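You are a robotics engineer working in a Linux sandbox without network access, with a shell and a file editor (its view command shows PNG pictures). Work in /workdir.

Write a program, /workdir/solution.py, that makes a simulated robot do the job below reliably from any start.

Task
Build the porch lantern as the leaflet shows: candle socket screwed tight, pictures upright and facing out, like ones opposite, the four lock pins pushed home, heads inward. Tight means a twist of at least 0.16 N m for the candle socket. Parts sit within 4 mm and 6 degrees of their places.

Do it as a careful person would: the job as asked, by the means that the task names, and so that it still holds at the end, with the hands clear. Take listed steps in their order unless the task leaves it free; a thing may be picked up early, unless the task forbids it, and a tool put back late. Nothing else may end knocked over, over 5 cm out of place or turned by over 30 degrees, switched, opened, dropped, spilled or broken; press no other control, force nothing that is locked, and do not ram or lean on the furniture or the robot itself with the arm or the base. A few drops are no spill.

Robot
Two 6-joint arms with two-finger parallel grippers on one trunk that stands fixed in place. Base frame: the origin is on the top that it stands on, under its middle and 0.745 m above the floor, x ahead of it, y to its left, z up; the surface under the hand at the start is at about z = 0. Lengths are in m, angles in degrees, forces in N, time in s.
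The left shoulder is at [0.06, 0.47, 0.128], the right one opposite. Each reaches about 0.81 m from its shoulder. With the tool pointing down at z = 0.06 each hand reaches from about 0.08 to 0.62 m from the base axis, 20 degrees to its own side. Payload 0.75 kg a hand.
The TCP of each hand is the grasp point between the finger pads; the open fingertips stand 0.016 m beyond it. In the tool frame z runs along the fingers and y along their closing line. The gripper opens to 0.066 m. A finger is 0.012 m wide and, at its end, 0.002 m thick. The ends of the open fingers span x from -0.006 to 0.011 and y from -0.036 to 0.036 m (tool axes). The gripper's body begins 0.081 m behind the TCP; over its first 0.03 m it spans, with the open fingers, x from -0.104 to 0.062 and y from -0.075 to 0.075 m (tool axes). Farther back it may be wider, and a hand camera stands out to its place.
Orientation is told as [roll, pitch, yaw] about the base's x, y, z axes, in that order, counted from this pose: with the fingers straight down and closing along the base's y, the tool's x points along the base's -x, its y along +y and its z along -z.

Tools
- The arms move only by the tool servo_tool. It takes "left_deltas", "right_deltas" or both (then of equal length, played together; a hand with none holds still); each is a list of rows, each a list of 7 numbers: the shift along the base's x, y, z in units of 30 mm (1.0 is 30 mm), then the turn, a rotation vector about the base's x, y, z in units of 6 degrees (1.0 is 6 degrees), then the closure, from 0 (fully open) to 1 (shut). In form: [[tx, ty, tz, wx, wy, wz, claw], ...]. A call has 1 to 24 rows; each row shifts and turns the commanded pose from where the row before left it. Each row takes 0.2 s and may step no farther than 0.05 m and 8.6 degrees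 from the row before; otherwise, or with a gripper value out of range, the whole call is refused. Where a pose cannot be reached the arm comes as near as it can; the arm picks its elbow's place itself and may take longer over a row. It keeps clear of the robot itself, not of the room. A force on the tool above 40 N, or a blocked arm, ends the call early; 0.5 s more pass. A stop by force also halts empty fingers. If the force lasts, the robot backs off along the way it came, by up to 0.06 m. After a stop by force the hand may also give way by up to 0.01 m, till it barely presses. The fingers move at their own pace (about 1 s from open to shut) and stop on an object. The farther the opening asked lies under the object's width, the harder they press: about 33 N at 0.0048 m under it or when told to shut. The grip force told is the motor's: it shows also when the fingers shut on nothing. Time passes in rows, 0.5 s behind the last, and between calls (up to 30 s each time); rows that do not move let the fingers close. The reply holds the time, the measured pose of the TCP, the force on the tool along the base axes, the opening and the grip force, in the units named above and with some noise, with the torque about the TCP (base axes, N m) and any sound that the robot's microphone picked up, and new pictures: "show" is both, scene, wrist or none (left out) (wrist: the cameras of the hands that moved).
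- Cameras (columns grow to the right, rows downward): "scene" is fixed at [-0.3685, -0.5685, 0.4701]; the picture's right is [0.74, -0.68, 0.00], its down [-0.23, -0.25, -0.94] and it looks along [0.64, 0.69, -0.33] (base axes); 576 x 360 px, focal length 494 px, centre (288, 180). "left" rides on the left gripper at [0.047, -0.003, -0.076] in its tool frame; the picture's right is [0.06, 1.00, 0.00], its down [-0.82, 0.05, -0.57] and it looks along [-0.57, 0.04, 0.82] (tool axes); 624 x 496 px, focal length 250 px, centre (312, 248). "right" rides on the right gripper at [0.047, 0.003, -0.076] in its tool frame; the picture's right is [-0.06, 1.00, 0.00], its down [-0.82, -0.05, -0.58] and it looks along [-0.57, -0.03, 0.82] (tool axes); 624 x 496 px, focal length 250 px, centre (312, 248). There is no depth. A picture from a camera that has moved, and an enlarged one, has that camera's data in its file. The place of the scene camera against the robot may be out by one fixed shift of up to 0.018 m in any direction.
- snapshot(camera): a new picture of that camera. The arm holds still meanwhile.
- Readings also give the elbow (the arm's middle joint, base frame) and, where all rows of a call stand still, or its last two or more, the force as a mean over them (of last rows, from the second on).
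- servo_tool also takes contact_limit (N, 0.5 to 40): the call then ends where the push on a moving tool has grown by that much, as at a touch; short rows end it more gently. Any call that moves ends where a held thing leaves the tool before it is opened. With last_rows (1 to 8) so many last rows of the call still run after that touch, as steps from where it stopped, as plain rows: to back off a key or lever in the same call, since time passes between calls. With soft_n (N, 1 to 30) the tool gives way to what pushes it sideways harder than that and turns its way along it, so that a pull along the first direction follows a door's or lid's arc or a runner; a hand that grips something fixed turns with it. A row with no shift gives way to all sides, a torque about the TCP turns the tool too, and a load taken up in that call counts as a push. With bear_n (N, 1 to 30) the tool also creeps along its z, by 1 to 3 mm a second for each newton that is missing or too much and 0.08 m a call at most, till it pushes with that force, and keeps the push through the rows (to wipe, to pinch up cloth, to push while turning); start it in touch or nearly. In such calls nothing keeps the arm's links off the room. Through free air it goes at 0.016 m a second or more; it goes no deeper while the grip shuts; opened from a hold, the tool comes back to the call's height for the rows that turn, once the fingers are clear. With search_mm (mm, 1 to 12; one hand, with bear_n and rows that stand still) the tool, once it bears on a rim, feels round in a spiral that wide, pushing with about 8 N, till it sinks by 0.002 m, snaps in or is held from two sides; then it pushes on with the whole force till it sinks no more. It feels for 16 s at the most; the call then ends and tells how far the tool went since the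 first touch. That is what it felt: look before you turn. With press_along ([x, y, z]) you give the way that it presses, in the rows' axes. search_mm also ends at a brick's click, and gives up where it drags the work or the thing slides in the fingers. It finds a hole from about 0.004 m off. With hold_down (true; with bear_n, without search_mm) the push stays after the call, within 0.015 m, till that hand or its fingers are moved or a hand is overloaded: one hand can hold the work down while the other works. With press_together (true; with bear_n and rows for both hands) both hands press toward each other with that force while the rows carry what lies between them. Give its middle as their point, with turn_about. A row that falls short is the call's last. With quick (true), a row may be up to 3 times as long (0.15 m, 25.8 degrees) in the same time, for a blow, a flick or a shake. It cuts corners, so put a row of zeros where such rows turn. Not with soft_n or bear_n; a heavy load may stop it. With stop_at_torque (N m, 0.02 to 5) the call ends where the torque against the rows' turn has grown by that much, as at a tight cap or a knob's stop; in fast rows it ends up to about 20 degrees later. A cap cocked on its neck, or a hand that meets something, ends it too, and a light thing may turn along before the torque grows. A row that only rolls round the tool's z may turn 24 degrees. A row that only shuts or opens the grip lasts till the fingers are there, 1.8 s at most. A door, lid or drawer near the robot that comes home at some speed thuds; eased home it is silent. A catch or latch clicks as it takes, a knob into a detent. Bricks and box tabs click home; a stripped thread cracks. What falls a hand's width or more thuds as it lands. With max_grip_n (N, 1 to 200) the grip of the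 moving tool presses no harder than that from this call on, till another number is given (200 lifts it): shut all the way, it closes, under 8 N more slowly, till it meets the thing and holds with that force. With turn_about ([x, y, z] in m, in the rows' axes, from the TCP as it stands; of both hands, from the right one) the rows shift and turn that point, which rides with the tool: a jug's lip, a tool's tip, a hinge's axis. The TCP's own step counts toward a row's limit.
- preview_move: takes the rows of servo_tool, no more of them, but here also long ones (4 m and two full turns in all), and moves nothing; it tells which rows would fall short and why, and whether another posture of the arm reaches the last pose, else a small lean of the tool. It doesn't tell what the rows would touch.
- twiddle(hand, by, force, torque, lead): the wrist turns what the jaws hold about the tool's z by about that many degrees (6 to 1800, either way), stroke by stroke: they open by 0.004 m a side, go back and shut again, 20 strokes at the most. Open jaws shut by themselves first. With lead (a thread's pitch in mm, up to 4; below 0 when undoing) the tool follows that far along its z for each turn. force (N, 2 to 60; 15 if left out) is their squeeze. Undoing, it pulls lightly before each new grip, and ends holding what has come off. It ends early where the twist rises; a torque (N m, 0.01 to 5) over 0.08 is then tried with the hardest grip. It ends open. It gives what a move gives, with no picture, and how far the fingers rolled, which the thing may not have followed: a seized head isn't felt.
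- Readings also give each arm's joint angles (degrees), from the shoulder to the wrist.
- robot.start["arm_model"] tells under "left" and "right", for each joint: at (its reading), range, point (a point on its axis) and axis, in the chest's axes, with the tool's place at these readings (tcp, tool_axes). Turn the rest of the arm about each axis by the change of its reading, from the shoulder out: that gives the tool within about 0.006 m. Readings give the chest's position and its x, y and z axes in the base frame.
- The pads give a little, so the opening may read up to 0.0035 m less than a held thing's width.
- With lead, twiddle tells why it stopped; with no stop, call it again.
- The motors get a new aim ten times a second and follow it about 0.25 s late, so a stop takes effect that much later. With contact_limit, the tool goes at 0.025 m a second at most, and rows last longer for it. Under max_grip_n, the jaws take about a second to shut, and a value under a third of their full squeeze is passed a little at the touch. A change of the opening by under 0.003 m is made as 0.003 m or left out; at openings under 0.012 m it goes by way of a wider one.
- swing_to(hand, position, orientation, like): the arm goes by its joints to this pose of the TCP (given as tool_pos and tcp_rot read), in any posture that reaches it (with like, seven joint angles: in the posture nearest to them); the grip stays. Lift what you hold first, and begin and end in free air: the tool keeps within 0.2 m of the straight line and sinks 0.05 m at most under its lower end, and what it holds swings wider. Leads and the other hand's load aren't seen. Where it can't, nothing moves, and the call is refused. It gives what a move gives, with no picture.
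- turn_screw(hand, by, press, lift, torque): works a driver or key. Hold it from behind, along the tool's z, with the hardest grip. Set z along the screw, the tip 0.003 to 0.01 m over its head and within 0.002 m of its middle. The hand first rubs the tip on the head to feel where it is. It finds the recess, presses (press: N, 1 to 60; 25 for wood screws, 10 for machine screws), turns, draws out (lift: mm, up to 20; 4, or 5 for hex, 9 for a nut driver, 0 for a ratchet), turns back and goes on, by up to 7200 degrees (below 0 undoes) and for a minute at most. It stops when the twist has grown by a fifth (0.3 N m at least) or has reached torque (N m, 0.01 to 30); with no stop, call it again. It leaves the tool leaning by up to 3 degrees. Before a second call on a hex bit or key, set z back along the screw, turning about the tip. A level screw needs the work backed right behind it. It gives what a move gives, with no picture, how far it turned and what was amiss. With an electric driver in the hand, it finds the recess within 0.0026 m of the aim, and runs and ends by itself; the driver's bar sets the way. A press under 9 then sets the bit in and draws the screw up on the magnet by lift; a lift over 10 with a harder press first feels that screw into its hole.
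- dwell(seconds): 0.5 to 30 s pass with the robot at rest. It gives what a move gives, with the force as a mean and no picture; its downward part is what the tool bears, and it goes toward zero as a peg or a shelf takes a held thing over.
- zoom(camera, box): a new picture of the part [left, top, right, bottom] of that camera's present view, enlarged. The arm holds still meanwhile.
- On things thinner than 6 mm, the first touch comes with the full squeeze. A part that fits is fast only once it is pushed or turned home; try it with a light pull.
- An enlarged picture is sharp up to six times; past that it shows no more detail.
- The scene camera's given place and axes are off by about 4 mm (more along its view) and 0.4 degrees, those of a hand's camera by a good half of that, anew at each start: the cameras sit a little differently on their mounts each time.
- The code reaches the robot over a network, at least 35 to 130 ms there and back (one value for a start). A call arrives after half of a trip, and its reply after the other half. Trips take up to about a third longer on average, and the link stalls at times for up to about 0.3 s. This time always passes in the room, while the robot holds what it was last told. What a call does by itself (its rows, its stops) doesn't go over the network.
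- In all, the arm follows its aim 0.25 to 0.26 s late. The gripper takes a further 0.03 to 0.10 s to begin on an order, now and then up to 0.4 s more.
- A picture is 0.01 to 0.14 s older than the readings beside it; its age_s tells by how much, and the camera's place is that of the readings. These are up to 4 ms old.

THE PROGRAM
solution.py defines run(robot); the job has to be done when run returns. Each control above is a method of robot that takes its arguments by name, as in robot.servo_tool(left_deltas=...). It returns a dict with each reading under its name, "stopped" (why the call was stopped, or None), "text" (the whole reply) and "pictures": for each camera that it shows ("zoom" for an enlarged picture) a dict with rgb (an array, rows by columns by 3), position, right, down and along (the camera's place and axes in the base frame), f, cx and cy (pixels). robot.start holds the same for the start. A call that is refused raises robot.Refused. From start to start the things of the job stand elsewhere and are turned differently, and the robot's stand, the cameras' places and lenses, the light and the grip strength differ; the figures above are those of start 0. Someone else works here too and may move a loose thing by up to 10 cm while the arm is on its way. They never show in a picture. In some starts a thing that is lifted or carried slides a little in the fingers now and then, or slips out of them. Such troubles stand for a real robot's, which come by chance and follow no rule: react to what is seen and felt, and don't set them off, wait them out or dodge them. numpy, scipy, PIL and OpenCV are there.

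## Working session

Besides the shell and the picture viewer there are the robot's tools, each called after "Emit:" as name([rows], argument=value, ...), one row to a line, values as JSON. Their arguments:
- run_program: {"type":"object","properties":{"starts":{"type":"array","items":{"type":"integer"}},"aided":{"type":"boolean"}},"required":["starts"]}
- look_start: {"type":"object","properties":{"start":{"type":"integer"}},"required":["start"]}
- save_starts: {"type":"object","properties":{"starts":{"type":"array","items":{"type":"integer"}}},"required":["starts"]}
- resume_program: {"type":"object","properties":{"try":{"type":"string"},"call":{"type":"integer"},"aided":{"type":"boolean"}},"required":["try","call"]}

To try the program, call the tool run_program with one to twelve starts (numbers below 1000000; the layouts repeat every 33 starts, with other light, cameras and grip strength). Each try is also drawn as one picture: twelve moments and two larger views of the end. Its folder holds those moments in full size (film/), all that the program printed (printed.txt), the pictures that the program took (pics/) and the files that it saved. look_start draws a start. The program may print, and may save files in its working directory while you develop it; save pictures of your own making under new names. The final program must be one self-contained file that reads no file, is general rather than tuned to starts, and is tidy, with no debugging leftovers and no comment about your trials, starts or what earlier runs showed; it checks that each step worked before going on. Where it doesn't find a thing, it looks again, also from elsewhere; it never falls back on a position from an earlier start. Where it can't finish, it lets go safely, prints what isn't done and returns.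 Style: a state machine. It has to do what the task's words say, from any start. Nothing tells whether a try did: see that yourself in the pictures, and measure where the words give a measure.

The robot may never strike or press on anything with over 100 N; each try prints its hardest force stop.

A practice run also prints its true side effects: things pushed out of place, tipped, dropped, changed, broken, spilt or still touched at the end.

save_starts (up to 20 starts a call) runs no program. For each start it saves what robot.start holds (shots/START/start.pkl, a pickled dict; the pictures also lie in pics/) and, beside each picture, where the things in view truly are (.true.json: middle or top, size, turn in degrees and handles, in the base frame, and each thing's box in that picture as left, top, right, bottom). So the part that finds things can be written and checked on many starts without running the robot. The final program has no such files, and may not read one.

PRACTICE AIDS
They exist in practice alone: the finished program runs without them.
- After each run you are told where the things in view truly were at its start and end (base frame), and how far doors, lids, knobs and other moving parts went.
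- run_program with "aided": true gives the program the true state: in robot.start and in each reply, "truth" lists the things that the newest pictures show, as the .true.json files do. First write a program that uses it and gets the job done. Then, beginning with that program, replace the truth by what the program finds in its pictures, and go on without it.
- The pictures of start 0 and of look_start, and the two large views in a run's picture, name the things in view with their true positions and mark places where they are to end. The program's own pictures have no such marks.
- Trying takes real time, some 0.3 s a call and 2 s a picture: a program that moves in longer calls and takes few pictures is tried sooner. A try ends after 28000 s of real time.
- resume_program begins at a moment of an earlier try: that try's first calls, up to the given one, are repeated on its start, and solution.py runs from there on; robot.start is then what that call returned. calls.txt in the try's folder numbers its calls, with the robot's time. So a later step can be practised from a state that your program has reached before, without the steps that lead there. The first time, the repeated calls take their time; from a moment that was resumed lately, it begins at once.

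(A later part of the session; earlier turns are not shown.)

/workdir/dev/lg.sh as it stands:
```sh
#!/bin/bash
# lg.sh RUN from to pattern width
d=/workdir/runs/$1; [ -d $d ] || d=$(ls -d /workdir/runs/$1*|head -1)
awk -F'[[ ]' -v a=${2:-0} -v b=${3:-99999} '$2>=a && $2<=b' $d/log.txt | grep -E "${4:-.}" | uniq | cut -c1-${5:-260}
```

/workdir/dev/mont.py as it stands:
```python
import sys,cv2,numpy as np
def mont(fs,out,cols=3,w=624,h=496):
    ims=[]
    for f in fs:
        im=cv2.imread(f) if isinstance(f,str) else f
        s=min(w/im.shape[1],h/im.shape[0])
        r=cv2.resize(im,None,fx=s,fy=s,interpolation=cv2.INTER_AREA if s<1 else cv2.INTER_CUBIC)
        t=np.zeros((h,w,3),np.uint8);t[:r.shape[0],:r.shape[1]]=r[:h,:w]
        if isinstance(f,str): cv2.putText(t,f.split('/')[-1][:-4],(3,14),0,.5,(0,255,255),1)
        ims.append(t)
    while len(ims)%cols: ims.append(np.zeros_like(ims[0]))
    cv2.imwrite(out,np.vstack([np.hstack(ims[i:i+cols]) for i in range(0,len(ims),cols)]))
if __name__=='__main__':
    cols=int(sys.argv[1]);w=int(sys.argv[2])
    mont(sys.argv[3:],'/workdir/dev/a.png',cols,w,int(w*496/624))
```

Emit:
run_program(starts=[0,1,4,5,6,9,13,19,20,25,15,30])

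```text
start 0: the program ran to its end; ended at 918 s after 404 calls; force stops 0; side effects: none; picture: runs/038_start0/film.png
truly, at the start (base frame, m): lantern base middle [0.323, 0.031, 0.021], turned -172.0 degrees; battery candle middle [0.212, 0.184, 0.037], turned -67.0 degrees; grooved post middle [0.375, 0.288, 0.105], turned -97.0 degrees; grooved post middle [0.439, 0.279, 0.105], turned -7.0 degrees; lock pin middle [0.278, 0.213, 0.008], turned -67.0 degrees; grooved post middle [0.367, 0.223, 0.105], turned -97.0 degrees; lock pin middle [0.135, -0.042, 0.008], turned -109.0 degrees; grooved post middle [0.431, 0.215, 0.105], turned -7.0 degrees; lock pin middle [0.498, 0.079, 0.008], turned -117.0 degrees; maple panel middle [0.253, -0.234, 0.078], turned -73.0 degrees; pine panel middle [0.288, -0.223, 0.078], turned -73.0 degrees; maple panel middle [0.379, -0.196, 0.078], turned -73.0 degrees; pine panel middle [0.33, -0.211, 0.078], turned -73.0 degrees; lantern frame middle [0.376, 0.449, 0.022], turned 135.0 degrees; candle socket middle [0.563, -0.222, 0.015], turned 157.0 degrees; panel holder middle [0.313, -0.216, 0.013], turned -73.0 degrees
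truly, at the end (base frame, m): lantern base middle [0.323, 0.031, 0.021], turned -172.0 degrees; battery candle middle [0.212, 0.184, 0.037], turned -67.0 degrees; grooved post middle [0.375, 0.288, 0.105], turned -97.0 degrees; grooved post middle [0.439, 0.279, 0.105], turned -7.0 degrees; lock pin middle [0.278, 0.213, 0.008], turned -67.0 degrees; grooved post middle [0.367, 0.223, 0.105], turned -97.0 degrees; lock pin middle [0.135, -0.042, 0.008], turned -109.0 degrees; grooved post middle [0.431, 0.215, 0.105], turned -7.0 degrees; lock pin middle [0.498, 0.079, 0.008], turned -117.0 degrees; maple panel middle [0.253, -0.234, 0.078], turned -73.0 degrees; pine panel middle [0.288, -0.223, 0.078], turned -73.0 degrees; maple panel middle [0.379, -0.196, 0.078], turned -73.0 degrees; pine panel middle [0.33, -0.211, 0.078], turned -73.0 degrees; lantern frame middle [0.376, 0.449, 0.022], turned 135.0 degrees; candle socket middle [0.563, -0.222, 0.015], turned 157.0 degrees; post holder middle [0.403, 0.251, 0.016], turned -97.0 degrees
survey: the socket was not found
survey: the socket was not found
survey: the socket was not found
survey: the socket was not found
[404 918s] END recover real 1723 cpu 157

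start 1: the program ran to its end; ended at 1118 s after 536 calls; force stops 0; side effects: none; picture: runs/038_start1/film.png
truly, at the start (base frame, m): lantern base middle [0.319, 0.095, 0.021], turned 90.0 degrees; battery candle middle [0.152, 0.033, 0.037], turned 161.0 degrees; grooved post middle [0.428, 0.342, 0.105], turned -122.0 degrees; lock pin middle [0.177, 0.243, 0.008], turned 1.0 degrees; grooved post middle [0.484, 0.308, 0.105], turned -32.0 degrees; lock pin middle [0.203, 0.315, 0.008], turned 103.0 degrees; grooved post middle [0.394, 0.286, 0.105], turned -122.0 degrees; lock pin middle [0.331, 0.375, 0.008], turned -100.0 degrees; grooved post middle [0.45, 0.252, 0.105], turned -32.0 degrees; lock pin middle [0.193, 0.42, 0.008], turned 95.0 degrees; maple panel middle [0.264, -0.223, 0.078], turned -60.0 degrees; pine panel middle [0.296, -0.205, 0.078], turned -60.0 degrees; maple panel middle [0.378, -0.157, 0.078], turned -60.0 degrees; pine panel middle [0.334, -0.182, 0.078], turned -60.0 degrees; lantern frame middle [0.512, 0.486, 0.022], turned -87.0 degrees; candle socket middle [0.514, 0.085, 0.015], turned -65.0 degrees
truly, at the end (base frame, m): lantern base middle [0.319, 0.095, 0.021], turned 90.0 degrees; battery candle middle [0.152, 0.033, 0.037], turned 161.0 degrees; grooved post middle [0.428, 0.342, 0.105], turned -122.0 degrees; lock pin middle [0.177, 0.243, 0.008], turned 1.0 degrees; grooved post middle [0.484, 0.308, 0.105], turned -32.0 degrees; lock pin middle [0.203, 0.315, 0.008], turned 103.0 degrees; grooved post middle [0.394, 0.286, 0.105], turned -122.0 degrees; lock pin middle [0.331, 0.375, 0.008], turned -100.0 degrees; grooved post middle [0.45, 0.252, 0.105], turned -32.0 degrees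; lock pin middle [0.193, 0.42, 0.008], turned 95.0 degrees; maple panel middle [0.264, -0.223, 0.078], turned -60.0 degrees; pine panel middle [0.296, -0.205, 0.078], turned -60.0 degrees; maple panel middle [0.378, -0.157, 0.078], turned -60.0 degrees; pine panel middle [0.334, -0.182, 0.078], turned -60.0 degrees; lantern frame middle [0.512, 0.486, 0.022], turned -87.0 degrees; candle socket middle [0.375, 0.198, 0.018], turned -26.0 degrees
[189 368s] DROP socket [358. 159. 224.] tilt 0
carry: the socket slipped out of the left hand
survey: the socket was not found
survey: the socket was not found
survey: the socket was not found
[536 1116s] END recover real 2460 cpu 282

start 4: the program ran to its end; ended at 1151 s after 519 calls; force stops 0; side effects: none; picture: runs/038_start4/film.png
truly, at the start (base frame, m): lantern base middle [0.315, 0.049, 0.021], turned 171.0 degrees; battery candle middle [0.077, -0.077, 0.037], turned -147.0 degrees; grooved post middle [0.41, 0.33, 0.105], turned -94.0 degrees; lock pin middle [0.184, 0.527, 0.008], turned 65.0 degrees; grooved post middle [0.475, 0.325, 0.105], turned -4.0 degrees; lock pin middle [0.274, 0.472, 0.008], turned -35.0 degrees; grooved post middle [0.405, 0.265, 0.105], turned -94.0 degrees; lock pin middle [0.467, 0.174, 0.008], turned -157.0 degrees; grooved post middle [0.47, 0.26, 0.105], turned -4.0 degrees; lock pin middle [0.157, 0.155, 0.008], turned 87.0 degrees; maple panel middle [0.413, -0.183, 0.078], turned -94.0 degrees; pine panel middle [0.45, -0.186, 0.078], turned -94.0 degrees; maple panel middle [0.545, -0.193, 0.078], turned -94.0 degrees; pine panel middle [0.494, -0.189, 0.078], turned -94.0 degrees; lantern frame middle [0.506, 0.476, 0.022], turned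 2.0 degrees; candle socket middle [0.452, 0.059, 0.015], turned -25.0 degrees
truly, at the end (base frame, m): lantern base middle [0.315, 0.049, 0.021], turned 171.0 degrees; battery candle middle [0.077, -0.077, 0.037], turned -147.0 degrees; grooved post middle [0.41, 0.33, 0.105], turned -94.0 degrees; lock pin middle [0.184, 0.527, 0.008], turned 65.0 degrees; grooved post middle [0.475, 0.325, 0.105], turned -4.0 degrees; lock pin middle [0.274, 0.472, 0.008], turned -35.0 degrees; grooved post middle [0.405, 0.265, 0.105], turned -94.0 degrees; lock pin middle [0.467, 0.174, 0.008], turned -157.0 degrees; grooved post middle [0.47, 0.26, 0.105], turned -4.0 degrees; lock pin middle [0.157, 0.155, 0.008], turned 87.0 degrees; maple panel middle [0.413, -0.183, 0.078], turned -94.0 degrees; pine panel middle [0.45, -0.186, 0.078], turned -94.0 degrees; maple panel middle [0.545, -0.193, 0.078], turned -94.0 degrees; pine panel middle [0.494, -0.189, 0.078], turned -94.0 degrees; lantern frame middle [0.506, 0.476, 0.022], turned 2.0 degrees; candle socket middle [0.256, 0.084, 0.052], turned 124.0 degrees
[142 305s] DROP socket [346.  40. 107.] tilt 0
carry: the socket slipped out of the left hand
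[170 383s] FOUND socket [372.  39.  49.] z [-0.  0.  1.] votes [0.]
[193 418s] DROP socket [244.  68.  87.] tilt 17
carry: the socket slipped out of the left hand
survey: the socket was not found
survey: the socket was not found
survey: the socket was not found
[519 1149s] END recover real 2467 cpu 275

start 5: the program ran to its end; ended at 781 s after 296 calls; force stops 0; side effects: none; picture: runs/038_start5/film.png
truly, at the start (base frame, m): lantern base middle [0.356, -0.011, 0.021], turned -178.0 degrees; battery candle middle [0.217, 0.061, 0.037], turned 68.0 degrees; grooved post middle [0.301, 0.286, 0.105], turned -78.0 degrees; grooved post middle [0.365, 0.3, 0.105], turned 12.0 degrees; lock pin middle [0.186, 0.223, 0.008], turned 107.0 degrees; grooved post middle [0.315, 0.223, 0.105], turned -78.0 degrees; lock pin middle [0.295, 0.122, 0.008], turned -97.0 degrees; grooved post middle [0.379, 0.237, 0.105], turned 12.0 degrees; lock pin middle [0.455, 0.122, 0.008], turned 144.0 degrees; maple panel middle [0.287, -0.243, 0.078], turned -70.0 degrees; pine panel middle [0.322, -0.231, 0.078], turned -70.0 degrees; maple panel middle [0.411, -0.198, 0.078], turned -70.0 degrees; pine panel middle [0.363, -0.216, 0.078], turned -70.0 degrees; lantern frame middle [0.383, 0.457, 0.022], turned -91.0 degrees; candle socket middle [0.178, 0.137, 0.015], turned 78.0 degrees; post holder middle [0.34, 0.262, 0.016], turned -78.0 degrees
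truly, at the end (base frame, m): lantern base middle [0.356, -0.011, 0.021], turned -178.0 degrees; battery candle middle [0.247, -0.173, 0.017], turned -71.0 degrees; grooved post middle [0.301, 0.286, 0.105], turned -78.0 degrees; lock pin middle [0.176, 0.419, 0.008], turned -66.0 degrees; grooved post middle [0.365, 0.3, 0.105], turned 12.0 degrees; lock pin middle [0.186, 0.223, 0.008], turned 107.0 degrees; grooved post middle [0.315, 0.223, 0.105], turned -78.0 degrees; lock pin middle [0.295, 0.122, 0.008], turned -97.0 degrees; grooved post middle [0.379, 0.237, 0.105], turned 12.0 degrees; lock pin middle [0.455, 0.122, 0.008], turned 144.0 degrees; maple panel middle [0.287, -0.243, 0.078], turned -70.0 degrees; pine panel middle [0.322, -0.231, 0.078], turned -70.0 degrees; maple panel middle [0.411, -0.198, 0.078], turned -70.0 degrees; pine panel middle [0.363, -0.216, 0.078], turned -70.0 degrees; lantern frame middle [0.383, 0.457, 0.022], turned -91.0 degrees; candle socket middle [0.181, 0.13, 0.015], turned 82.0 degrees
[138 308s] DROP candle [180. 134.  76.] tilt 0
carry: the candle slipped out of the left hand
[162 366s] FOUND candle [275. 134.  19.] z [0.94 0.34 0.02] votes [ 74. -10.]
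choose: no grip brings the candle to its place
[178 426s] FOUND candle [276. 133.  19.] z [0.94 0.33 0.01] votes [-10.  88.]
choose: no grip brings the candle to its place
[195 495s] FOUND candle [260. 127.  19.] z [-0.95 -0.32  0.02] votes [62. 21.]
[226 571s] DROP candle [155.  89. 154.] tilt 53
carry: the candle slipped out of the right hand
[267 666s] FOUND candle [ 250. -176.   18.] z [0.94 0.34 0.01] votes [ 67. -17.]
choose: no grip brings the candle to its place
[282 726s] FOUND candle [ 250. -177.   19.] z [0.94 0.33 0.02] votes [-3. 79.]
choose: no grip brings the candle to its place
[296 781s] FOUND candle [ 248. -178.   19.] z [0.94 0.33 0.02] votes [-15.  81.]
choose: no grip brings the candle to its place
[296 781s] END recover real 2450 cpu 488

start 6: the program ran to its end; ended at 486 s after 212 calls; force stops 0; side effects: none; picture: runs/038_start6/film.png
truly, at the start (base frame, m): lantern base middle [0.338, 0.174, 0.021], turned 97.0 degrees; battery candle middle [0.299, 0.046, 0.037], turned -84.0 degrees; grooved post middle [0.329, 0.383, 0.105], turned -92.0 degrees; lock pin middle [0.206, 0.318, 0.008], turned 70.0 degrees; grooved post middle [0.394, 0.381, 0.105], turned -2.0 degrees; lock pin middle [0.155, 0.147, 0.008], turned 109.0 degrees; grooved post middle [0.328, 0.318, 0.105], turned -92.0 degrees; lock pin middle [0.503, 0.379, 0.008], turned -178.0 degrees; grooved post middle [0.393, 0.316, 0.105], turned -2.0 degrees; lock pin middle [0.149, 0.26, 0.008], turned -61.0 degrees; maple panel middle [0.332, -0.111, 0.078], turned -62.0 degrees; pine panel middle [0.365, -0.094, 0.078], turned -62.0 degrees; maple panel middle [0.449, -0.049, 0.078], turned -62.0 degrees; pine panel middle [0.404, -0.073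, 0.078], turned -62.0 degrees; lantern frame middle [0.471, 0.515, 0.022], turned 173.0 degrees; candle socket middle [0.531, -0.065, 0.015], turned -4.0 degrees
truly, at the end (base frame, m): lantern base middle [0.338, 0.174, 0.021], turned 97.0 degrees; battery candle middle [0.56, -0.206, 0.017], turned -144.0 degrees; grooved post middle [0.329, 0.383, 0.105], turned -92.0 degrees; lock pin middle [0.206, 0.318, 0.008], turned 70.0 degrees; grooved post middle [0.394, 0.381, 0.105], turned -2.0 degrees; lock pin middle [0.155, 0.147, 0.008], turned 109.0 degrees; grooved post middle [0.328, 0.318, 0.105], turned -92.0 degrees; lock pin middle [0.503, 0.379, 0.008], turned -178.0 degrees; grooved post middle [0.393, 0.316, 0.105], turned -2.0 degrees; lock pin middle [0.149, 0.26, 0.008], turned -61.0 degrees; maple panel middle [0.332, -0.111, 0.078], turned -62.0 degrees; pine panel middle [0.365, -0.094, 0.078], turned -62.0 degrees; maple panel middle [0.449, -0.049, 0.078], turned -62.0 degrees; pine panel middle [0.404, -0.073, 0.078], turned -62.0 degrees; lantern frame middle [0.471, 0.515, 0.022], turned 173.0 degrees; candle socket middle [0.531, -0.065, 0.015], turned -4.0 degrees
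[144 312s] DROP candle [493. -31. 217.] tilt 4
carry: the candle slipped out of the right hand
[186 411s] FOUND candle [ 576. -224.   20.] z [ 0.58 -0.82  0.02] votes [58. 27.]
choose: no grip brings the candle to its place
[199 438s] FOUND candle [ 566. -210.   19.] z [-0.58  0.81  0.01] votes [71.  4.]
choose: no grip brings the candle to its place
[212 485s] FOUND candle [ 576. -225.   20.] z [ 0.57 -0.82  0.02] votes [24. 65.]
choose: no grip brings the candle to its place
[212 485s] END recover real 1414 cpu 210

start 9: the program ran to its end; ended at 514 s after 228 calls; force stops 0; side effects: none; picture: runs/038_start9/film.png
truly, at the start (base frame, m): lantern base middle [0.376, 0.126, 0.021], turned -164.0 degrees; battery candle middle [0.079, 0.105, 0.037], turned 56.0 degrees; grooved post middle [0.355, 0.439, 0.105], turned -89.0 degrees; lock pin middle [0.211, 0.399, 0.008], turned -168.0 degrees; grooved post middle [0.42, 0.44, 0.105], turned 1.0 degrees; lock pin middle [0.196, 0.198, 0.008], turned 17.0 degrees; grooved post middle [0.356, 0.374, 0.105], turned -89.0 degrees; lock pin middle [0.399, 0.292, 0.008], turned -150.0 degrees; grooved post middle [0.421, 0.375, 0.105], turned 1.0 degrees; lock pin middle [0.517, 0.146, 0.008], turned -37.0 degrees; maple panel middle [0.394, -0.101, 0.078], turned -70.0 degrees; pine panel middle [0.429, -0.089, 0.078], turned -70.0 degrees; maple panel middle [0.519, -0.057, 0.078], turned -70.0 degrees; pine panel middle [0.47, -0.074, 0.078], turned -70.0 degrees; lantern frame middle [0.28, 0.585, 0.022], turned 25.0 degrees; candle socket middle [0.301, 0.304, 0.015], turned -56.0 degrees
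truly, at the end (base frame, m): lantern base middle [0.376, 0.126, 0.021], turned -164.0 degrees; battery candle middle [0.32, 0.269, 0.017], turned 102.0 degrees; grooved post middle [0.355, 0.439, 0.105], turned -89.0 degrees; lock pin middle [0.211, 0.399, 0.008], turned -168.0 degrees; grooved post middle [0.42, 0.44, 0.105], turned 1.0 degrees; lock pin middle [0.196, 0.198, 0.008], turned 17.0 degrees; grooved post middle [0.356, 0.374, 0.105], turned -89.0 degrees; lock pin middle [0.399, 0.292, 0.008], turned -150.0 degrees; grooved post middle [0.421, 0.375, 0.105], turned 1.0 degrees; lock pin middle [0.517, 0.146, 0.008], turned -37.0 degrees; maple panel middle [0.394, -0.101, 0.078], turned -70.0 degrees; pine panel middle [0.429, -0.089, 0.078], turned -70.0 degrees; maple panel middle [0.519, -0.057, 0.078], turned -70.0 degrees; pine panel middle [0.47, -0.074, 0.078], turned -70.0 degrees; lantern frame middle [0.28, 0.585, 0.022], turned 25.0 degrees; candle socket middle [0.301, 0.304, 0.015], turned -56.0 degrees
[171 325s] DROP candle [270. 226.  47.] tilt 0
carry: the candle slipped out of the left hand
[197 393s] FOUND candle [325. 263.  19.] z [0.98 0.19 0.02] votes [74. -8.]
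choose: no grip brings the candle to its place
[212 452s] FOUND candle [306. 259.  18.] z [-0.98 -0.18 -0.  ] votes [73. 19.]
choose: no grip brings the candle to its place
[228 514s] FOUND candle [306. 260.  18.] z [-0.98 -0.18  0.01] votes [53.  8.]
choose: no grip brings the candle to its place
[228 514s] END recover real 1499 cpu 222

start 13: the program ran to its end; ended at 654 s after 319 calls; force stops 0; side effects: none; picture: runs/038_start13/film.png
truly, at the start (base frame, m): lantern base middle [0.251, 0.022, 0.021], turned 110.0 degrees; battery candle middle [0.203, -0.164, 0.037], turned 7.0 degrees; grooved post middle [0.27, 0.271, 0.105], turned -54.0 degrees; lock pin middle [0.313, 0.382, 0.008], turned 156.0 degrees; grooved post middle [0.322, 0.309, 0.105], turned 36.0 degrees; lock pin middle [0.396, 0.082, 0.008], turned -121.0 degrees; grooved post middle [0.308, 0.218, 0.105], turned -54.0 degrees; lock pin middle [0.095, 0.271, 0.008], turned -169.0 degrees; grooved post middle [0.361, 0.257, 0.105], turned 36.0 degrees; lock pin middle [0.448, 0.07, 0.008], turned 112.0 degrees; maple panel middle [0.299, -0.238, 0.078], turned -64.0 degrees; pine panel middle [0.332, -0.221, 0.078], turned -64.0 degrees; maple panel middle [0.417, -0.179, 0.078], turned -64.0 degrees; pine panel middle [0.371, -0.202, 0.078], turned -64.0 degrees; lantern frame middle [0.535, 0.34, 0.022], turned -124.0 degrees; candle socket middle [0.401, -0.051, 0.015], turned 8.0 degrees
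truly, at the end (base frame, m): lantern base middle [0.251, 0.022, 0.021], turned 110.0 degrees; battery candle middle [0.203, -0.164, 0.037], turned 7.0 degrees; grooved post middle [0.268, 0.271, 0.105], turned -52.0 degrees; lock pin middle [0.313, 0.382, 0.008], turned 156.0 degrees; grooved post middle [0.335, 0.244, 0.042], turned -140.0 degrees; lock pin middle [0.396, 0.082, 0.008], turned -121.0 degrees; grooved post middle [0.306, 0.218, 0.105], turned -54.0 degrees; lock pin middle [0.095, 0.271, 0.008], turned -169.0 degrees; grooved post middle [0.328, -0.013, 0.108], turned 110.0 degrees; lock pin middle [0.427, 0.065, 0.008], turned 105.0 degrees; maple panel middle [0.299, -0.238, 0.078], turned -64.0 degrees; pine panel middle [0.332, -0.221, 0.078], turned -64.0 degrees; maple panel middle [0.417, -0.179, 0.078], turned -64.0 degrees; pine panel middle [0.371, -0.202, 0.078], turned -64.0 degrees; lantern frame middle [0.535, 0.34, 0.022], turned -124.0 degrees; candle socket middle [0.401, -0.051, 0.015], turned 8.0 degrees
[151 334s] DROP post2 [400. 240. 226.] tilt 3
carry: the post slipped out of the left hand
[174 398s] FOUND post2 [337. 246.  42.] z [-0.65  0.76  0.  ] votes [ 60. 122. 186. 126. 153. 236. 150. 109.]
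[202 444s] DROP post1 [345.  18. 205.] tilt 35
carry: the post slipped out of the left hand
[220 493s] FOUND post1 [306. 145.  11.] z [-0.99  0.17  0.  ] votes [253. 367. 266. 186. 118. 217. 299. 204.]
[244 529s] DROP post1 [437. 189. 152.] tilt 72
carry: the post slipped out of the left hand
[261 577s] FOUND post1 [453. 104.  11.] z [ 0.2  -0.98  0.  ] votes [256. 362. 245. 166. 112. 203. 308. 214.]
[319 654s] END choose real 1388 cpu 137

start 19: the program ran to its end; ended at 1295 s after 600 calls; force stops 0; side effects: none; picture: runs/038_start19/film.png
truly, at the start (base frame, m): lantern base middle [0.423, 0.223, 0.021], turned -117.0 degrees; battery candle middle [0.127, 0.23, 0.037], turned -175.0 degrees; grooved post middle [0.376, 0.449, 0.105], turned -89.0 degrees; lock pin middle [0.168, 0.574, 0.008], turned 41.0 degrees; grooved post middle [0.441, 0.45, 0.105], turned 1.0 degrees; lock pin middle [0.294, 0.653, 0.008], turned 6.0 degrees; grooved post middle [0.377, 0.384, 0.105], turned -89.0 degrees; lock pin middle [0.157, 0.33, 0.008], turned 57.0 degrees; grooved post middle [0.442, 0.385, 0.105], turned 1.0 degrees; lock pin middle [0.246, 0.524, 0.008], turned -126.0 degrees; maple panel middle [0.341, -0.002, 0.078], turned -76.0 degrees; pine panel middle [0.377, 0.007, 0.078], turned -76.0 degrees; maple panel middle [0.469, 0.03, 0.078], turned -76.0 degrees; pine panel middle [0.419, 0.017, 0.078], turned -76.0 degrees; lantern frame middle [0.489, 0.603, 0.022], turned 166.0 degrees; candle socket middle [0.478, -0.132, 0.015], turned 15.0 degrees
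truly, at the end (base frame, m): lantern base middle [0.423, 0.223, 0.021], turned -117.0 degrees; grooved post middle [0.503, 0.125, 0.025], turned -56.0 degrees; lock pin middle [0.168, 0.574, 0.008], turned 41.0 degrees; grooved post middle [0.454, 0.013, 0.048], turned -171.0 degrees; lock pin middle [0.294, 0.653, 0.008], turned 6.0 degrees; grooved post middle [0.437, 0.247, 0.045], turned 39.0 degrees; lock pin middle [0.157, 0.33, 0.008], turned 57.0 degrees; grooved post middle [0.45, 0.142, 0.108], turned 63.0 degrees; lock pin middle [0.246, 0.524, 0.008], turned -126.0 degrees; maple panel middle [0.341, -0.002, 0.078], turned -76.0 degrees; pine panel middle [0.377, 0.007, 0.078], turned -76.0 degrees; maple panel middle [0.472, 0.029, 0.077], turned -76.0 degrees; pine panel middle [0.419, 0.017, 0.078], turned -76.0 degrees; lantern frame middle [0.489, 0.603, 0.022], turned 166.0 degrees; candle socket middle [0.478, -0.132, 0.015], turned 15.0 degrees; panel holder middle [0.402, 0.013, 0.013], turned -76.0 degrees
survey: the panel was not found
[356 747s] DROP post2 [395. 234.  81.] tilt 15
carry: the post slipped out of the left hand
study_finds: what seemed to be the post is none
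[403 876s] FOUND post2 [496. 133.  37.] z [ 0.94  0.03 -0.33] votes [194. 284. 170.  81. 149. 229. 352. 254.]
[433 923s] DROP post3 [478. 117. 193.] tilt 41
carry: the post slipped out of the left hand
[452 982s] FOUND post3 [440. 243.  45.] z [-0.58  0.82 -0.  ] votes [165.  76.  59. 101.  65.  -1.  39. 104.]
study_finds: what seemed to be the post is none
[482 1059s] FOUND post2 [509. 117.  24.] z [ 0.88  0.45 -0.16] votes [ 52. -23.  40. 137.  96.  17. -64.  28.]
[511 1124s] DROP post1 [422. 108. 277.] tilt 42
carry: the post slipped out of the left hand
[540 1196s] FOUND post1 [453.   7.  51.] z [ 0.14 -0.97 -0.19] votes [ 43. -15. -55.  29.  40. -25.  -3.  74.]
[600 1295s] END choose real 2806 cpu 372

start 20: the program ran to its end; ended at 1406 s after 671 calls; force stops 0; side effects: none; picture: runs/038_start20/film.png
truly, at the start (base frame, m): lantern base middle [0.318, 0.022, 0.021], turned 88.0 degrees; battery candle middle [0.437, -0.137, 0.037], turned -30.0 degrees; grooved post middle [0.357, 0.324, 0.105], turned -107.0 degrees; lock pin middle [0.393, 0.161, 0.008], turned 175.0 degrees; grooved post middle [0.419, 0.306, 0.105], turned -17.0 degrees; lock pin middle [0.278, 0.252, 0.008], turned 63.0 degrees; grooved post middle [0.339, 0.262, 0.105], turned -107.0 degrees; lock pin middle [0.15, -0.038, 0.008], turned 36.0 degrees; grooved post middle [0.401, 0.243, 0.105], turned -17.0 degrees; lock pin middle [0.263, 0.188, 0.008], turned -145.0 degrees; maple panel middle [0.19, -0.178, 0.078], turned -100.0 degrees; pine panel middle [0.226, -0.184, 0.078], turned -100.0 degrees; maple panel middle [0.319, -0.201, 0.078], turned -100.0 degrees; pine panel middle [0.269, -0.192, 0.078], turned -100.0 degrees; lantern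 frame middle [0.418, 0.459, 0.022], turned 12.0 degrees; candle socket middle [0.169, 0.047, 0.015], turned -37.0 degrees
truly, at the end (base frame, m): lantern base middle [0.318, 0.022, 0.021], turned 88.0 degrees; battery candle middle [0.454, -0.152, 0.037], turned -23.0 degrees; grooved post middle [0.356, 0.325, 0.105], turned -107.0 degrees; lock pin middle [0.403, 0.208, 0.008], turned 154.0 degrees; grooved post middle [0.346, 0.206, 0.033], turned 13.0 degrees; lock pin middle [0.278, 0.252, 0.008], turned 63.0 degrees; grooved post middle [0.352, -0.086, 0.034], turned -138.0 degrees; lock pin middle [0.15, -0.038, 0.008], turned 36.0 degrees; grooved post middle [0.4, 0.244, 0.105], turned -16.0 degrees; lock pin middle [0.263, 0.188, 0.008], turned -145.0 degrees; maple panel middle [0.19, -0.178, 0.078], turned -100.0 degrees; pine panel middle [0.226, -0.184, 0.078], turned -100.0 degrees; maple panel middle [0.319, -0.201, 0.078], turned -100.0 degrees; pine panel middle [0.269, -0.192, 0.078], turned -100.0 degrees; lantern frame middle [0.418, 0.459, 0.022], turned 12.0 degrees; candle socket middle [0.169, 0.047, 0.015], turned -37.0 degrees
[172 392s] DROP post3 [323.  16. 109.] tilt 9
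carry: the post slipped out of the left hand
study_finds: what seemed to be the post is none
[207 477s] FOUND post3 [356. -81.  18.] z [ 0.66 -0.75 -0.04] votes [  9.  -7. -20.  25.   5. -24. -26.   4.]
[239 532s] DROP post1 [393. 132. 173.] tilt 33
carry: the post slipped out of the left hand
[256 580s] FOUND post1 [351. 208.  33.] z [-0.24  0.94  0.26] votes [116.  14.  99. 236. 181.  65. -41.  81.]
survey: the pin was not found
study_finds: what seemed to be the pin is none
[552 1152s] FOUND pin0 [ 499. -198.    8.] z [0. 0. 1.] votes [0.]
survey: the pin was not found
[671 1403s] END recover real 2978 cpu 356

start 25: the program ran to its end; ended at 848 s after 410 calls; force stops 0; side effects: none; picture: runs/038_start25/film.png
truly, at the start (base frame, m): lantern base middle [0.199, 0.129, 0.021], turned 40.0 degrees; battery candle middle [0.159, -0.079, 0.037], turned 178.0 degrees; grooved post middle [0.261, 0.374, 0.105], turned -74.0 degrees; lock pin middle [0.26, 0.508, 0.008], turned 85.0 degrees; grooved post middle [0.324, 0.392, 0.105], turned 16.0 degrees; lock pin middle [0.371, 0.251, 0.008], turned -12.0 degrees; grooved post middle [0.279, 0.312, 0.105], turned -74.0 degrees; lock pin middle [0.063, 0.285, 0.008], turned 7.0 degrees; grooved post middle [0.341, 0.329, 0.105], turned 16.0 degrees; lock pin middle [0.467, 0.138, 0.008], turned -105.0 degrees; maple panel middle [0.296, -0.158, 0.078], turned -59.0 degrees; pine panel middle [0.328, -0.139, 0.078], turned -59.0 degrees; maple panel middle [0.41, -0.09, 0.078], turned -59.0 degrees; pine panel middle [0.366, -0.117, 0.078], turned -59.0 degrees; lantern frame middle [0.462, 0.542, 0.022], turned 37.0 degrees; candle socket middle [0.503, -0.166, 0.015], turned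 180.0 degrees
truly, at the end (base frame, m): lantern base middle [0.199, 0.129, 0.021], turned 40.0 degrees; battery candle middle [0.174, -0.085, 0.037], turned 176.0 degrees; grooved post middle [0.336, -0.112, 0.037], turned -150.0 degrees; lock pin middle [0.26, 0.508, 0.008], turned 85.0 degrees; grooved post middle [0.323, 0.392, 0.105], turned 16.0 degrees; lock pin middle [0.383, 0.254, 0.008], turned -12.0 degrees; grooved post middle [0.283, 0.121, 0.108], turned 130.0 degrees; lock pin middle [0.063, 0.285, 0.008], turned 7.0 degrees; grooved post middle [0.341, 0.329, 0.105], turned 16.0 degrees; lock pin middle [0.467, 0.138, 0.008], turned -105.0 degrees; maple panel middle [0.296, -0.158, 0.078], turned -59.0 degrees; pine panel middle [0.325, -0.141, 0.077], turned -59.0 degrees; maple panel middle [0.41, -0.09, 0.078], turned -59.0 degrees; pine panel middle [0.366, -0.117, 0.078], turned -59.0 degrees; lantern frame middle [0.462, 0.542, 0.022], turned 37.0 degrees; candle socket middle [0.503, -0.166, 0.015], turned 180.0 degrees
[223 472s] DROP post3 [271. 183. 212.] tilt 0
carry: the post slipped out of the left hand
[249 543s] FOUND post3 [381. 280.  11.] z [ 0.98  0.17 -0.  ] votes [215. 317. 220. 123. 180. 264. 373. 259.]
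[272 575s] DROP post3 [318.   8. 287.] tilt 56
carry: the post slipped out of the left hand
[294 632s] FOUND post3 [ 333. -114.   37.] z [ 0.5  -0.87 -0.  ] votes [140.  36.  85. 219. 169.  64. -10. 117.]
[326 693s] DROP post0 [154.  62. 128.] tilt 12
carry: the post slipped out of the left hand
[346 746s] FOUND post0 [141. -42.  24.] z [-0.29 -0.94 -0.19] votes [262. 389. 271. 184. 130. 238. 334. 230.]
[410 848s] END choose real 1830 cpu 190

start 15: the program ran to its end; ended at 933 s after 439 calls; force stops 0; side effects: none; picture: runs/038_start15/film.png
truly, at the start (base frame, m): lantern base middle [0.325, 0.034, 0.021], turned 113.0 degrees; battery candle middle [0.504, -0.23, 0.037], turned -14.0 degrees; grooved post middle [0.198, 0.256, 0.105], turned -87.0 degrees; lock pin middle [0.048, 0.164, 0.008], turned -80.0 degrees; grooved post middle [0.263, 0.259, 0.105], turned 3.0 degrees; lock pin middle [0.134, 0.289, 0.008], turned -9.0 degrees; grooved post middle [0.201, 0.191, 0.105], turned -87.0 degrees; lock pin middle [0.175, 0.079, 0.008], turned -85.0 degrees; grooved post middle [0.266, 0.194, 0.105], turned 3.0 degrees; lock pin middle [0.239, 0.39, 0.008], turned -152.0 degrees; maple panel middle [0.253, -0.194, 0.078], turned -82.0 degrees; pine panel middle [0.289, -0.189, 0.078], turned -82.0 degrees; maple panel middle [0.383, -0.176, 0.078], turned -82.0 degrees; pine panel middle [0.333, -0.183, 0.078], turned -82.0 degrees; lantern frame middle [0.481, 0.403, 0.022], turned -24.0 degrees; candle socket middle [0.476, 0.016, 0.015], turned 135.0 degrees
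truly, at the end (base frame, m): lantern base middle [0.325, 0.034, 0.021], turned 113.0 degrees; battery candle middle [0.504, -0.23, 0.037], turned -14.0 degrees; grooved post middle [0.198, 0.256, 0.105], turned -87.0 degrees; grooved post middle [0.263, 0.259, 0.105], turned 3.0 degrees; lock pin middle [0.134, 0.289, 0.008], turned -9.0 degrees; grooved post middle [0.201, 0.191, 0.105], turned -87.0 degrees; lock pin middle [0.175, 0.079, 0.008], turned -85.0 degrees; grooved post middle [0.266, 0.194, 0.105], turned 3.0 degrees; lock pin middle [0.239, 0.39, 0.008], turned -152.0 degrees; maple panel middle [0.253, -0.194, 0.078], turned -82.0 degrees; pine panel middle [0.289, -0.189, 0.078], turned -82.0 degrees; maple panel middle [0.383, -0.176, 0.078], turned -82.0 degrees; pine panel middle [0.333, -0.183, 0.078], turned -82.0 degrees; lantern frame middle [0.481, 0.403, 0.022], turned -24.0 degrees; candle socket middle [0.476, 0.016, 0.015], turned 135.0 degrees; post holder middle [0.232, 0.225, 0.016], turned -87.0 degrees
[143 329s] DROP pin0 [126.  39. 104.] tilt 0
carry: the pin slipped out of the left hand
[163 368s] FOUND pin0 [112.  45.   8.] z [ 0. -0.  1.] votes [0.]
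[191 416s] DROP pin0 [ 184. -209.  173.] tilt 24
carry: the pin slipped out of the right hand
study_finds: what seemed to be the pin is none
study_finds: what seemed to be the pin is none
survey: the pin was not found
[439 931s] END recover real 2032 cpu 235

start 30: the program ran to its end; ended at 959 s after 480 calls; force stops 0; side effects: none; picture: runs/038_start30/film.png
truly, at the start (base frame, m): lantern base middle [0.28, -0.036, 0.021], turned -3.0 degrees; battery candle middle [0.185, -0.274, 0.037], turned -160.0 degrees; grooved post middle [0.239, 0.303, 0.105], turned -76.0 degrees; lock pin middle [0.208, 0.387, 0.008], turned 106.0 degrees; grooved post middle [0.301, 0.319, 0.105], turned 14.0 degrees; lock pin middle [0.141, 0.071, 0.008], turned -72.0 degrees; grooved post middle [0.255, 0.24, 0.105], turned -76.0 degrees; lock pin middle [0.081, 0.249, 0.008], turned 56.0 degrees; grooved post middle [0.318, 0.256, 0.105], turned 14.0 degrees; lock pin middle [0.44, 0.308, 0.008], turned -64.0 degrees; maple panel middle [0.325, -0.214, 0.078], turned -86.0 degrees; pine panel middle [0.362, -0.211, 0.078], turned -86.0 degrees; maple panel middle [0.457, -0.205, 0.078], turned -86.0 degrees; pine panel middle [0.406, -0.208, 0.078], turned -86.0 degrees; lantern frame middle [0.475, 0.46, 0.022], turned 47.0 degrees; candle socket middle [0.083, 0.071, 0.015], turned -6.0 degrees
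truly, at the end (base frame, m): lantern base middle [0.28, -0.036, 0.021], turned -3.0 degrees; battery candle middle [0.185, -0.274, 0.037], turned -160.0 degrees; grooved post middle [0.239, 0.303, 0.105], turned -76.0 degrees; lock pin middle [0.208, 0.387, 0.008], turned 106.0 degrees; grooved post middle [0.301, 0.319, 0.105], turned 14.0 degrees; lock pin middle [0.104, -0.104, 0.006], turned 72.0 degrees; grooved post middle [0.255, 0.24, 0.105], turned -76.0 degrees; lock pin middle [0.036, 0.332, 0.008], turned 85.0 degrees; grooved post middle [0.318, 0.256, 0.105], turned 14.0 degrees; lock pin middle [0.44, 0.308, 0.008], turned -64.0 degrees; maple panel middle [0.325, -0.214, 0.078], turned -86.0 degrees; pine panel middle [0.362, -0.211, 0.078], turned -86.0 degrees; maple panel middle [0.457, -0.205, 0.078], turned -86.0 degrees; pine panel middle [0.406, -0.208, 0.078], turned -86.0 degrees; lantern frame middle [0.475, 0.46, 0.022], turned 47.0 degrees; candle socket middle [0.083, 0.071, 0.015], turned -6.0 degrees
[194 398s] DROP pin0 [  77. -114.  115.] tilt 1
carry: the pin slipped out of the right hand
survey: the pin was not found
[340 687s] FOUND pin0 [ 81. 248.   8.] z [0. 0. 1.] votes [0.]
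approach: the pin is not where it was
survey: the pin was not found
[480 957s] END recover real 2172 cpu 242
```

```bash
cd /workdir; cat /tmp/sa.txt /tmp/sb.txt | awk '{o=$1" "$2; for(i=3;i<=NF;i++){ if($i ~ /HIT|LIMIT|BLIND|SURVEY|Error/){ if(!s[$1 $i]++) o=o" "$i}; if($i ~ /^<</) f=1; if(f) o=o" "$i; if($i ~ />>$/) f=0}; print substr(o,1,400), $(NF-3), $(NF-1)}'; dev/lg.sh 038_start0 0 999 "fit socket" 100 | head -20
```

```text
8 OK <<regrip: the socket does not come tight>> 1573 180s
10 OK HIT-2@insert HIT-2@screw HIT-5@regrip HIT-2@grasp <<regrip: the socket does not come tight>> 1634 233s
11 OK 1047 163s
17 OK 988 179s
23 OK 1105 220s
24 OK HIT-2@press HIT-4@release 1094 202s
30 OK HIT-2@press BLIND0.14/0.26@align 1053 146s
2 OK BLIND0.12/0.31@align 1085 166s
26 OK 1073 159s
27 OK 1046 160s
28 OK 1077 167s
32 OK 1073 157s
18 OK 1069 178s
29 OK 1256 225s
9 OK 1109 173s
12 OK 1146 176s
13 OK BLIND0.12/0.35@align 1030 161s
[68 p20 137s] right fit socket 182 0.29 s1.1 BAD 2.7
```

```bash
cd /workdir; dev/lg.sh 038_start0 0 160 "==|^\[[0-9]+ p[0-9]+ [0-9]+s\] o[0-9]+|fit " 130 | sed -n 14,60p | cut -c1-120; python dev/mont.py 3 520 runs/038_start0/o019.jpg runs/038_start0/o020.jpg runs/038_start1/film/*11*.png
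```

```text
[55 p12 124s] right fit base 290 0.91 s1.8 1.8
[59 p13 132s] right fit base 277 0.88 s1.1 0.6
[59 p13 132s] == survey real 221 cpu 14
[62 p14 137s] o014 right z1.0 base 85 0.65 s0.6 0.9
[62 p14 137s] right fit leaflet 24 0.51 s4.7 BAD 49.3
[62 p14 137s] right fit leaflet 37 0.26 s1.6 BAD 8.5
[62 p14 137s] right fit postholder 136 0.57 s4.2 42.1
[62 p14 137s] right fit postholder 136 0.66 s1.3 7.1
[63 p15 137s] right fit panel0 130 0.95 s0.9 1.6
[64 p16 137s] right fit panel1 130 0.96 s1.9 8.4
[65 p17 137s] right fit panel2 90 0.93 s1.8 8.4
[66 p18 137s] right fit panel3 95 0.48 s1.6 6.8
[67 p19 137s] right fit panel3 129 0.92 s2.1 4.7
[67 p19 137s] right fit frame 52 0.62 s1.3 8.3
[67 p19 137s] right fit frame 60 0.55 s0.8 7.1
[68 p20 137s] right fit socket 182 0.29 s1.1 BAD 2.7
[69 p21 137s] right fit candle 83 0.69 s0.8 0.9
[70 p22 137s] right fit pin0 15 0.62 s3.1 4.7
[71 p23 137s] right fit pin1 43 0.81 s0.8 1.6
[72 p24 137s] right fit pin2 42 0.71 s3.9 6.6
[73 p25 137s] right fit pin3 48 0.73 s3.8 6.8
[76 p26 158s] o026 right z1.0 Gpanelholder 224 0.85 s2.0 0.9|Gpostholder 193 0.78 s3.3 1.4|base 102 0.80 s0.9 0.6|frame 
[79 p27 164s] o027 right z1.0 Gpostholder 104 0.58 s1.9 0.4|base 167 0.75 s1.0 0.4|post0 51 0.56 s1.4 0.3|postholder 34 
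[85 p28 180s] o028 left z1.0 Gpostholder 229 0.55 s3.1 1.3|base 45 0.87 s0.4 0.1|frame 122 0.80 s2.0 2.1|post0 51 0.57 s
[85 p28 180s] left fit leaflet 57 0.57 s3.3 35.4
[85 p28 180s] left fit leaflet 57 0.44 s3.3 BAD 35.8
[88 p29 186s] o029 left z1.0 Gpostholder 345 0.50 s3.7 1.6|base 41 0.90 s0.3 0.1|frame 145 0.80 s1.2 0.7|post0 62 0.62 s
[88 p29 186s] left fit leaflet 110 0.15 s1.2 BAD 7.0
[88 p29 186s] left fit leaflet 87 0.31 s3.2 BAD 34.5
[91 p30 191s] o030 left z1.0 Gpostholder 172 0.54 s5.5 0.9|frame 152 0.89 s0.7 0.5|post1 66 0.51 s1.8 1.3|post2 55 0.58 
[91 p30 191s] left fit leaflet 79 0.32 s2.5 BAD 23.4
[91 p30 191s] left fit leaflet 83 0.22 s1.8 BAD 16.9
[95 p31 201s] o031 left z1.0 Gpostholder 359 0.51 s0.8 0.3|base 81 0.72 s0.6 0.1|frame 34 0.57 s0.7 0.3|post0 86 0.58 s0
[95 p31 201s] left fit leaflet 70 0.64 s3.0 22.9
[100 p32 214s] o032 right z1.0 Gpanelholder 255 0.77 s1.0 0.8|Gpostholder 209 0.62 s1.6 0.7|base 76 0.68 s0.8 0.9|frame 
[104 p33 224s] o033 right z1.0 Gpanelholder 96 0.59 s1.4 0.8|base 115 0.77 s1.3 1.1|panelholder 61 0.59 s1.9 0.2|panel2 
[111 p34 240s] o034 left z1.0 frame 167 0.87 s0.7 0.5|pin2 24 0.69 s0.4 0.1
[115 p35 250s] o035 left z1.0 
[120 p36 260s] o036 right z1.0 Gpanelholder 243 0.84 s1.5 1.0|Gpostholder 78 0.58 s1.1 1.7|base 57 0.93 s1.1 1.4|panelho
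[123 p37 267s] o037 right z1.0 Gpanelholder 261 0.83 s2.0 0.9|Gpostholder 181 0.44 s1.7 BAD 0.8|base 146 0.79 s1.0 0.6|p
[130 p38 286s] o038 left z1.0 Gpanelholder 15 0.65 s0.4 0.6|Gpostholder 290 0.40 s1.7 BAD 1.0|frame 79 0.86 s1.1 1.3|pos
[133 p39 293s] o039 left z1.0 Gpanelholder 155 0.56 s1.2 0.3|Gpostholder 347 0.53 s1.0 0.3|base 86 0.72 s0.3 0.2|frame 4
[139 p40 308s] o040 right z1.0 Gpanelholder 199 0.81 s1.3 1.0|panelholder 48 0.78 s1.5 1.7|panel0 27 0.88 s1.4 0.5|panel
[142 p41 313s] o041 right z1.0 Gpanelholder 285 0.74 s0.9 0.4|base 67 0.74 s0.3 0.3|panelholder 88 0.64 s1.6 0.3|panel0 
[148 p42 330s] o042 left z1.0 
[152 p43 342s] o043 left z1.0 Gpostholder 308 0.57 s1.0 0.2|frame 137 0.85 s1.0 0.4|post0 66 0.65 s0.8 0.2|post1 73 0.14
[152 p43 342s] == recover real 685 cpu 63
```

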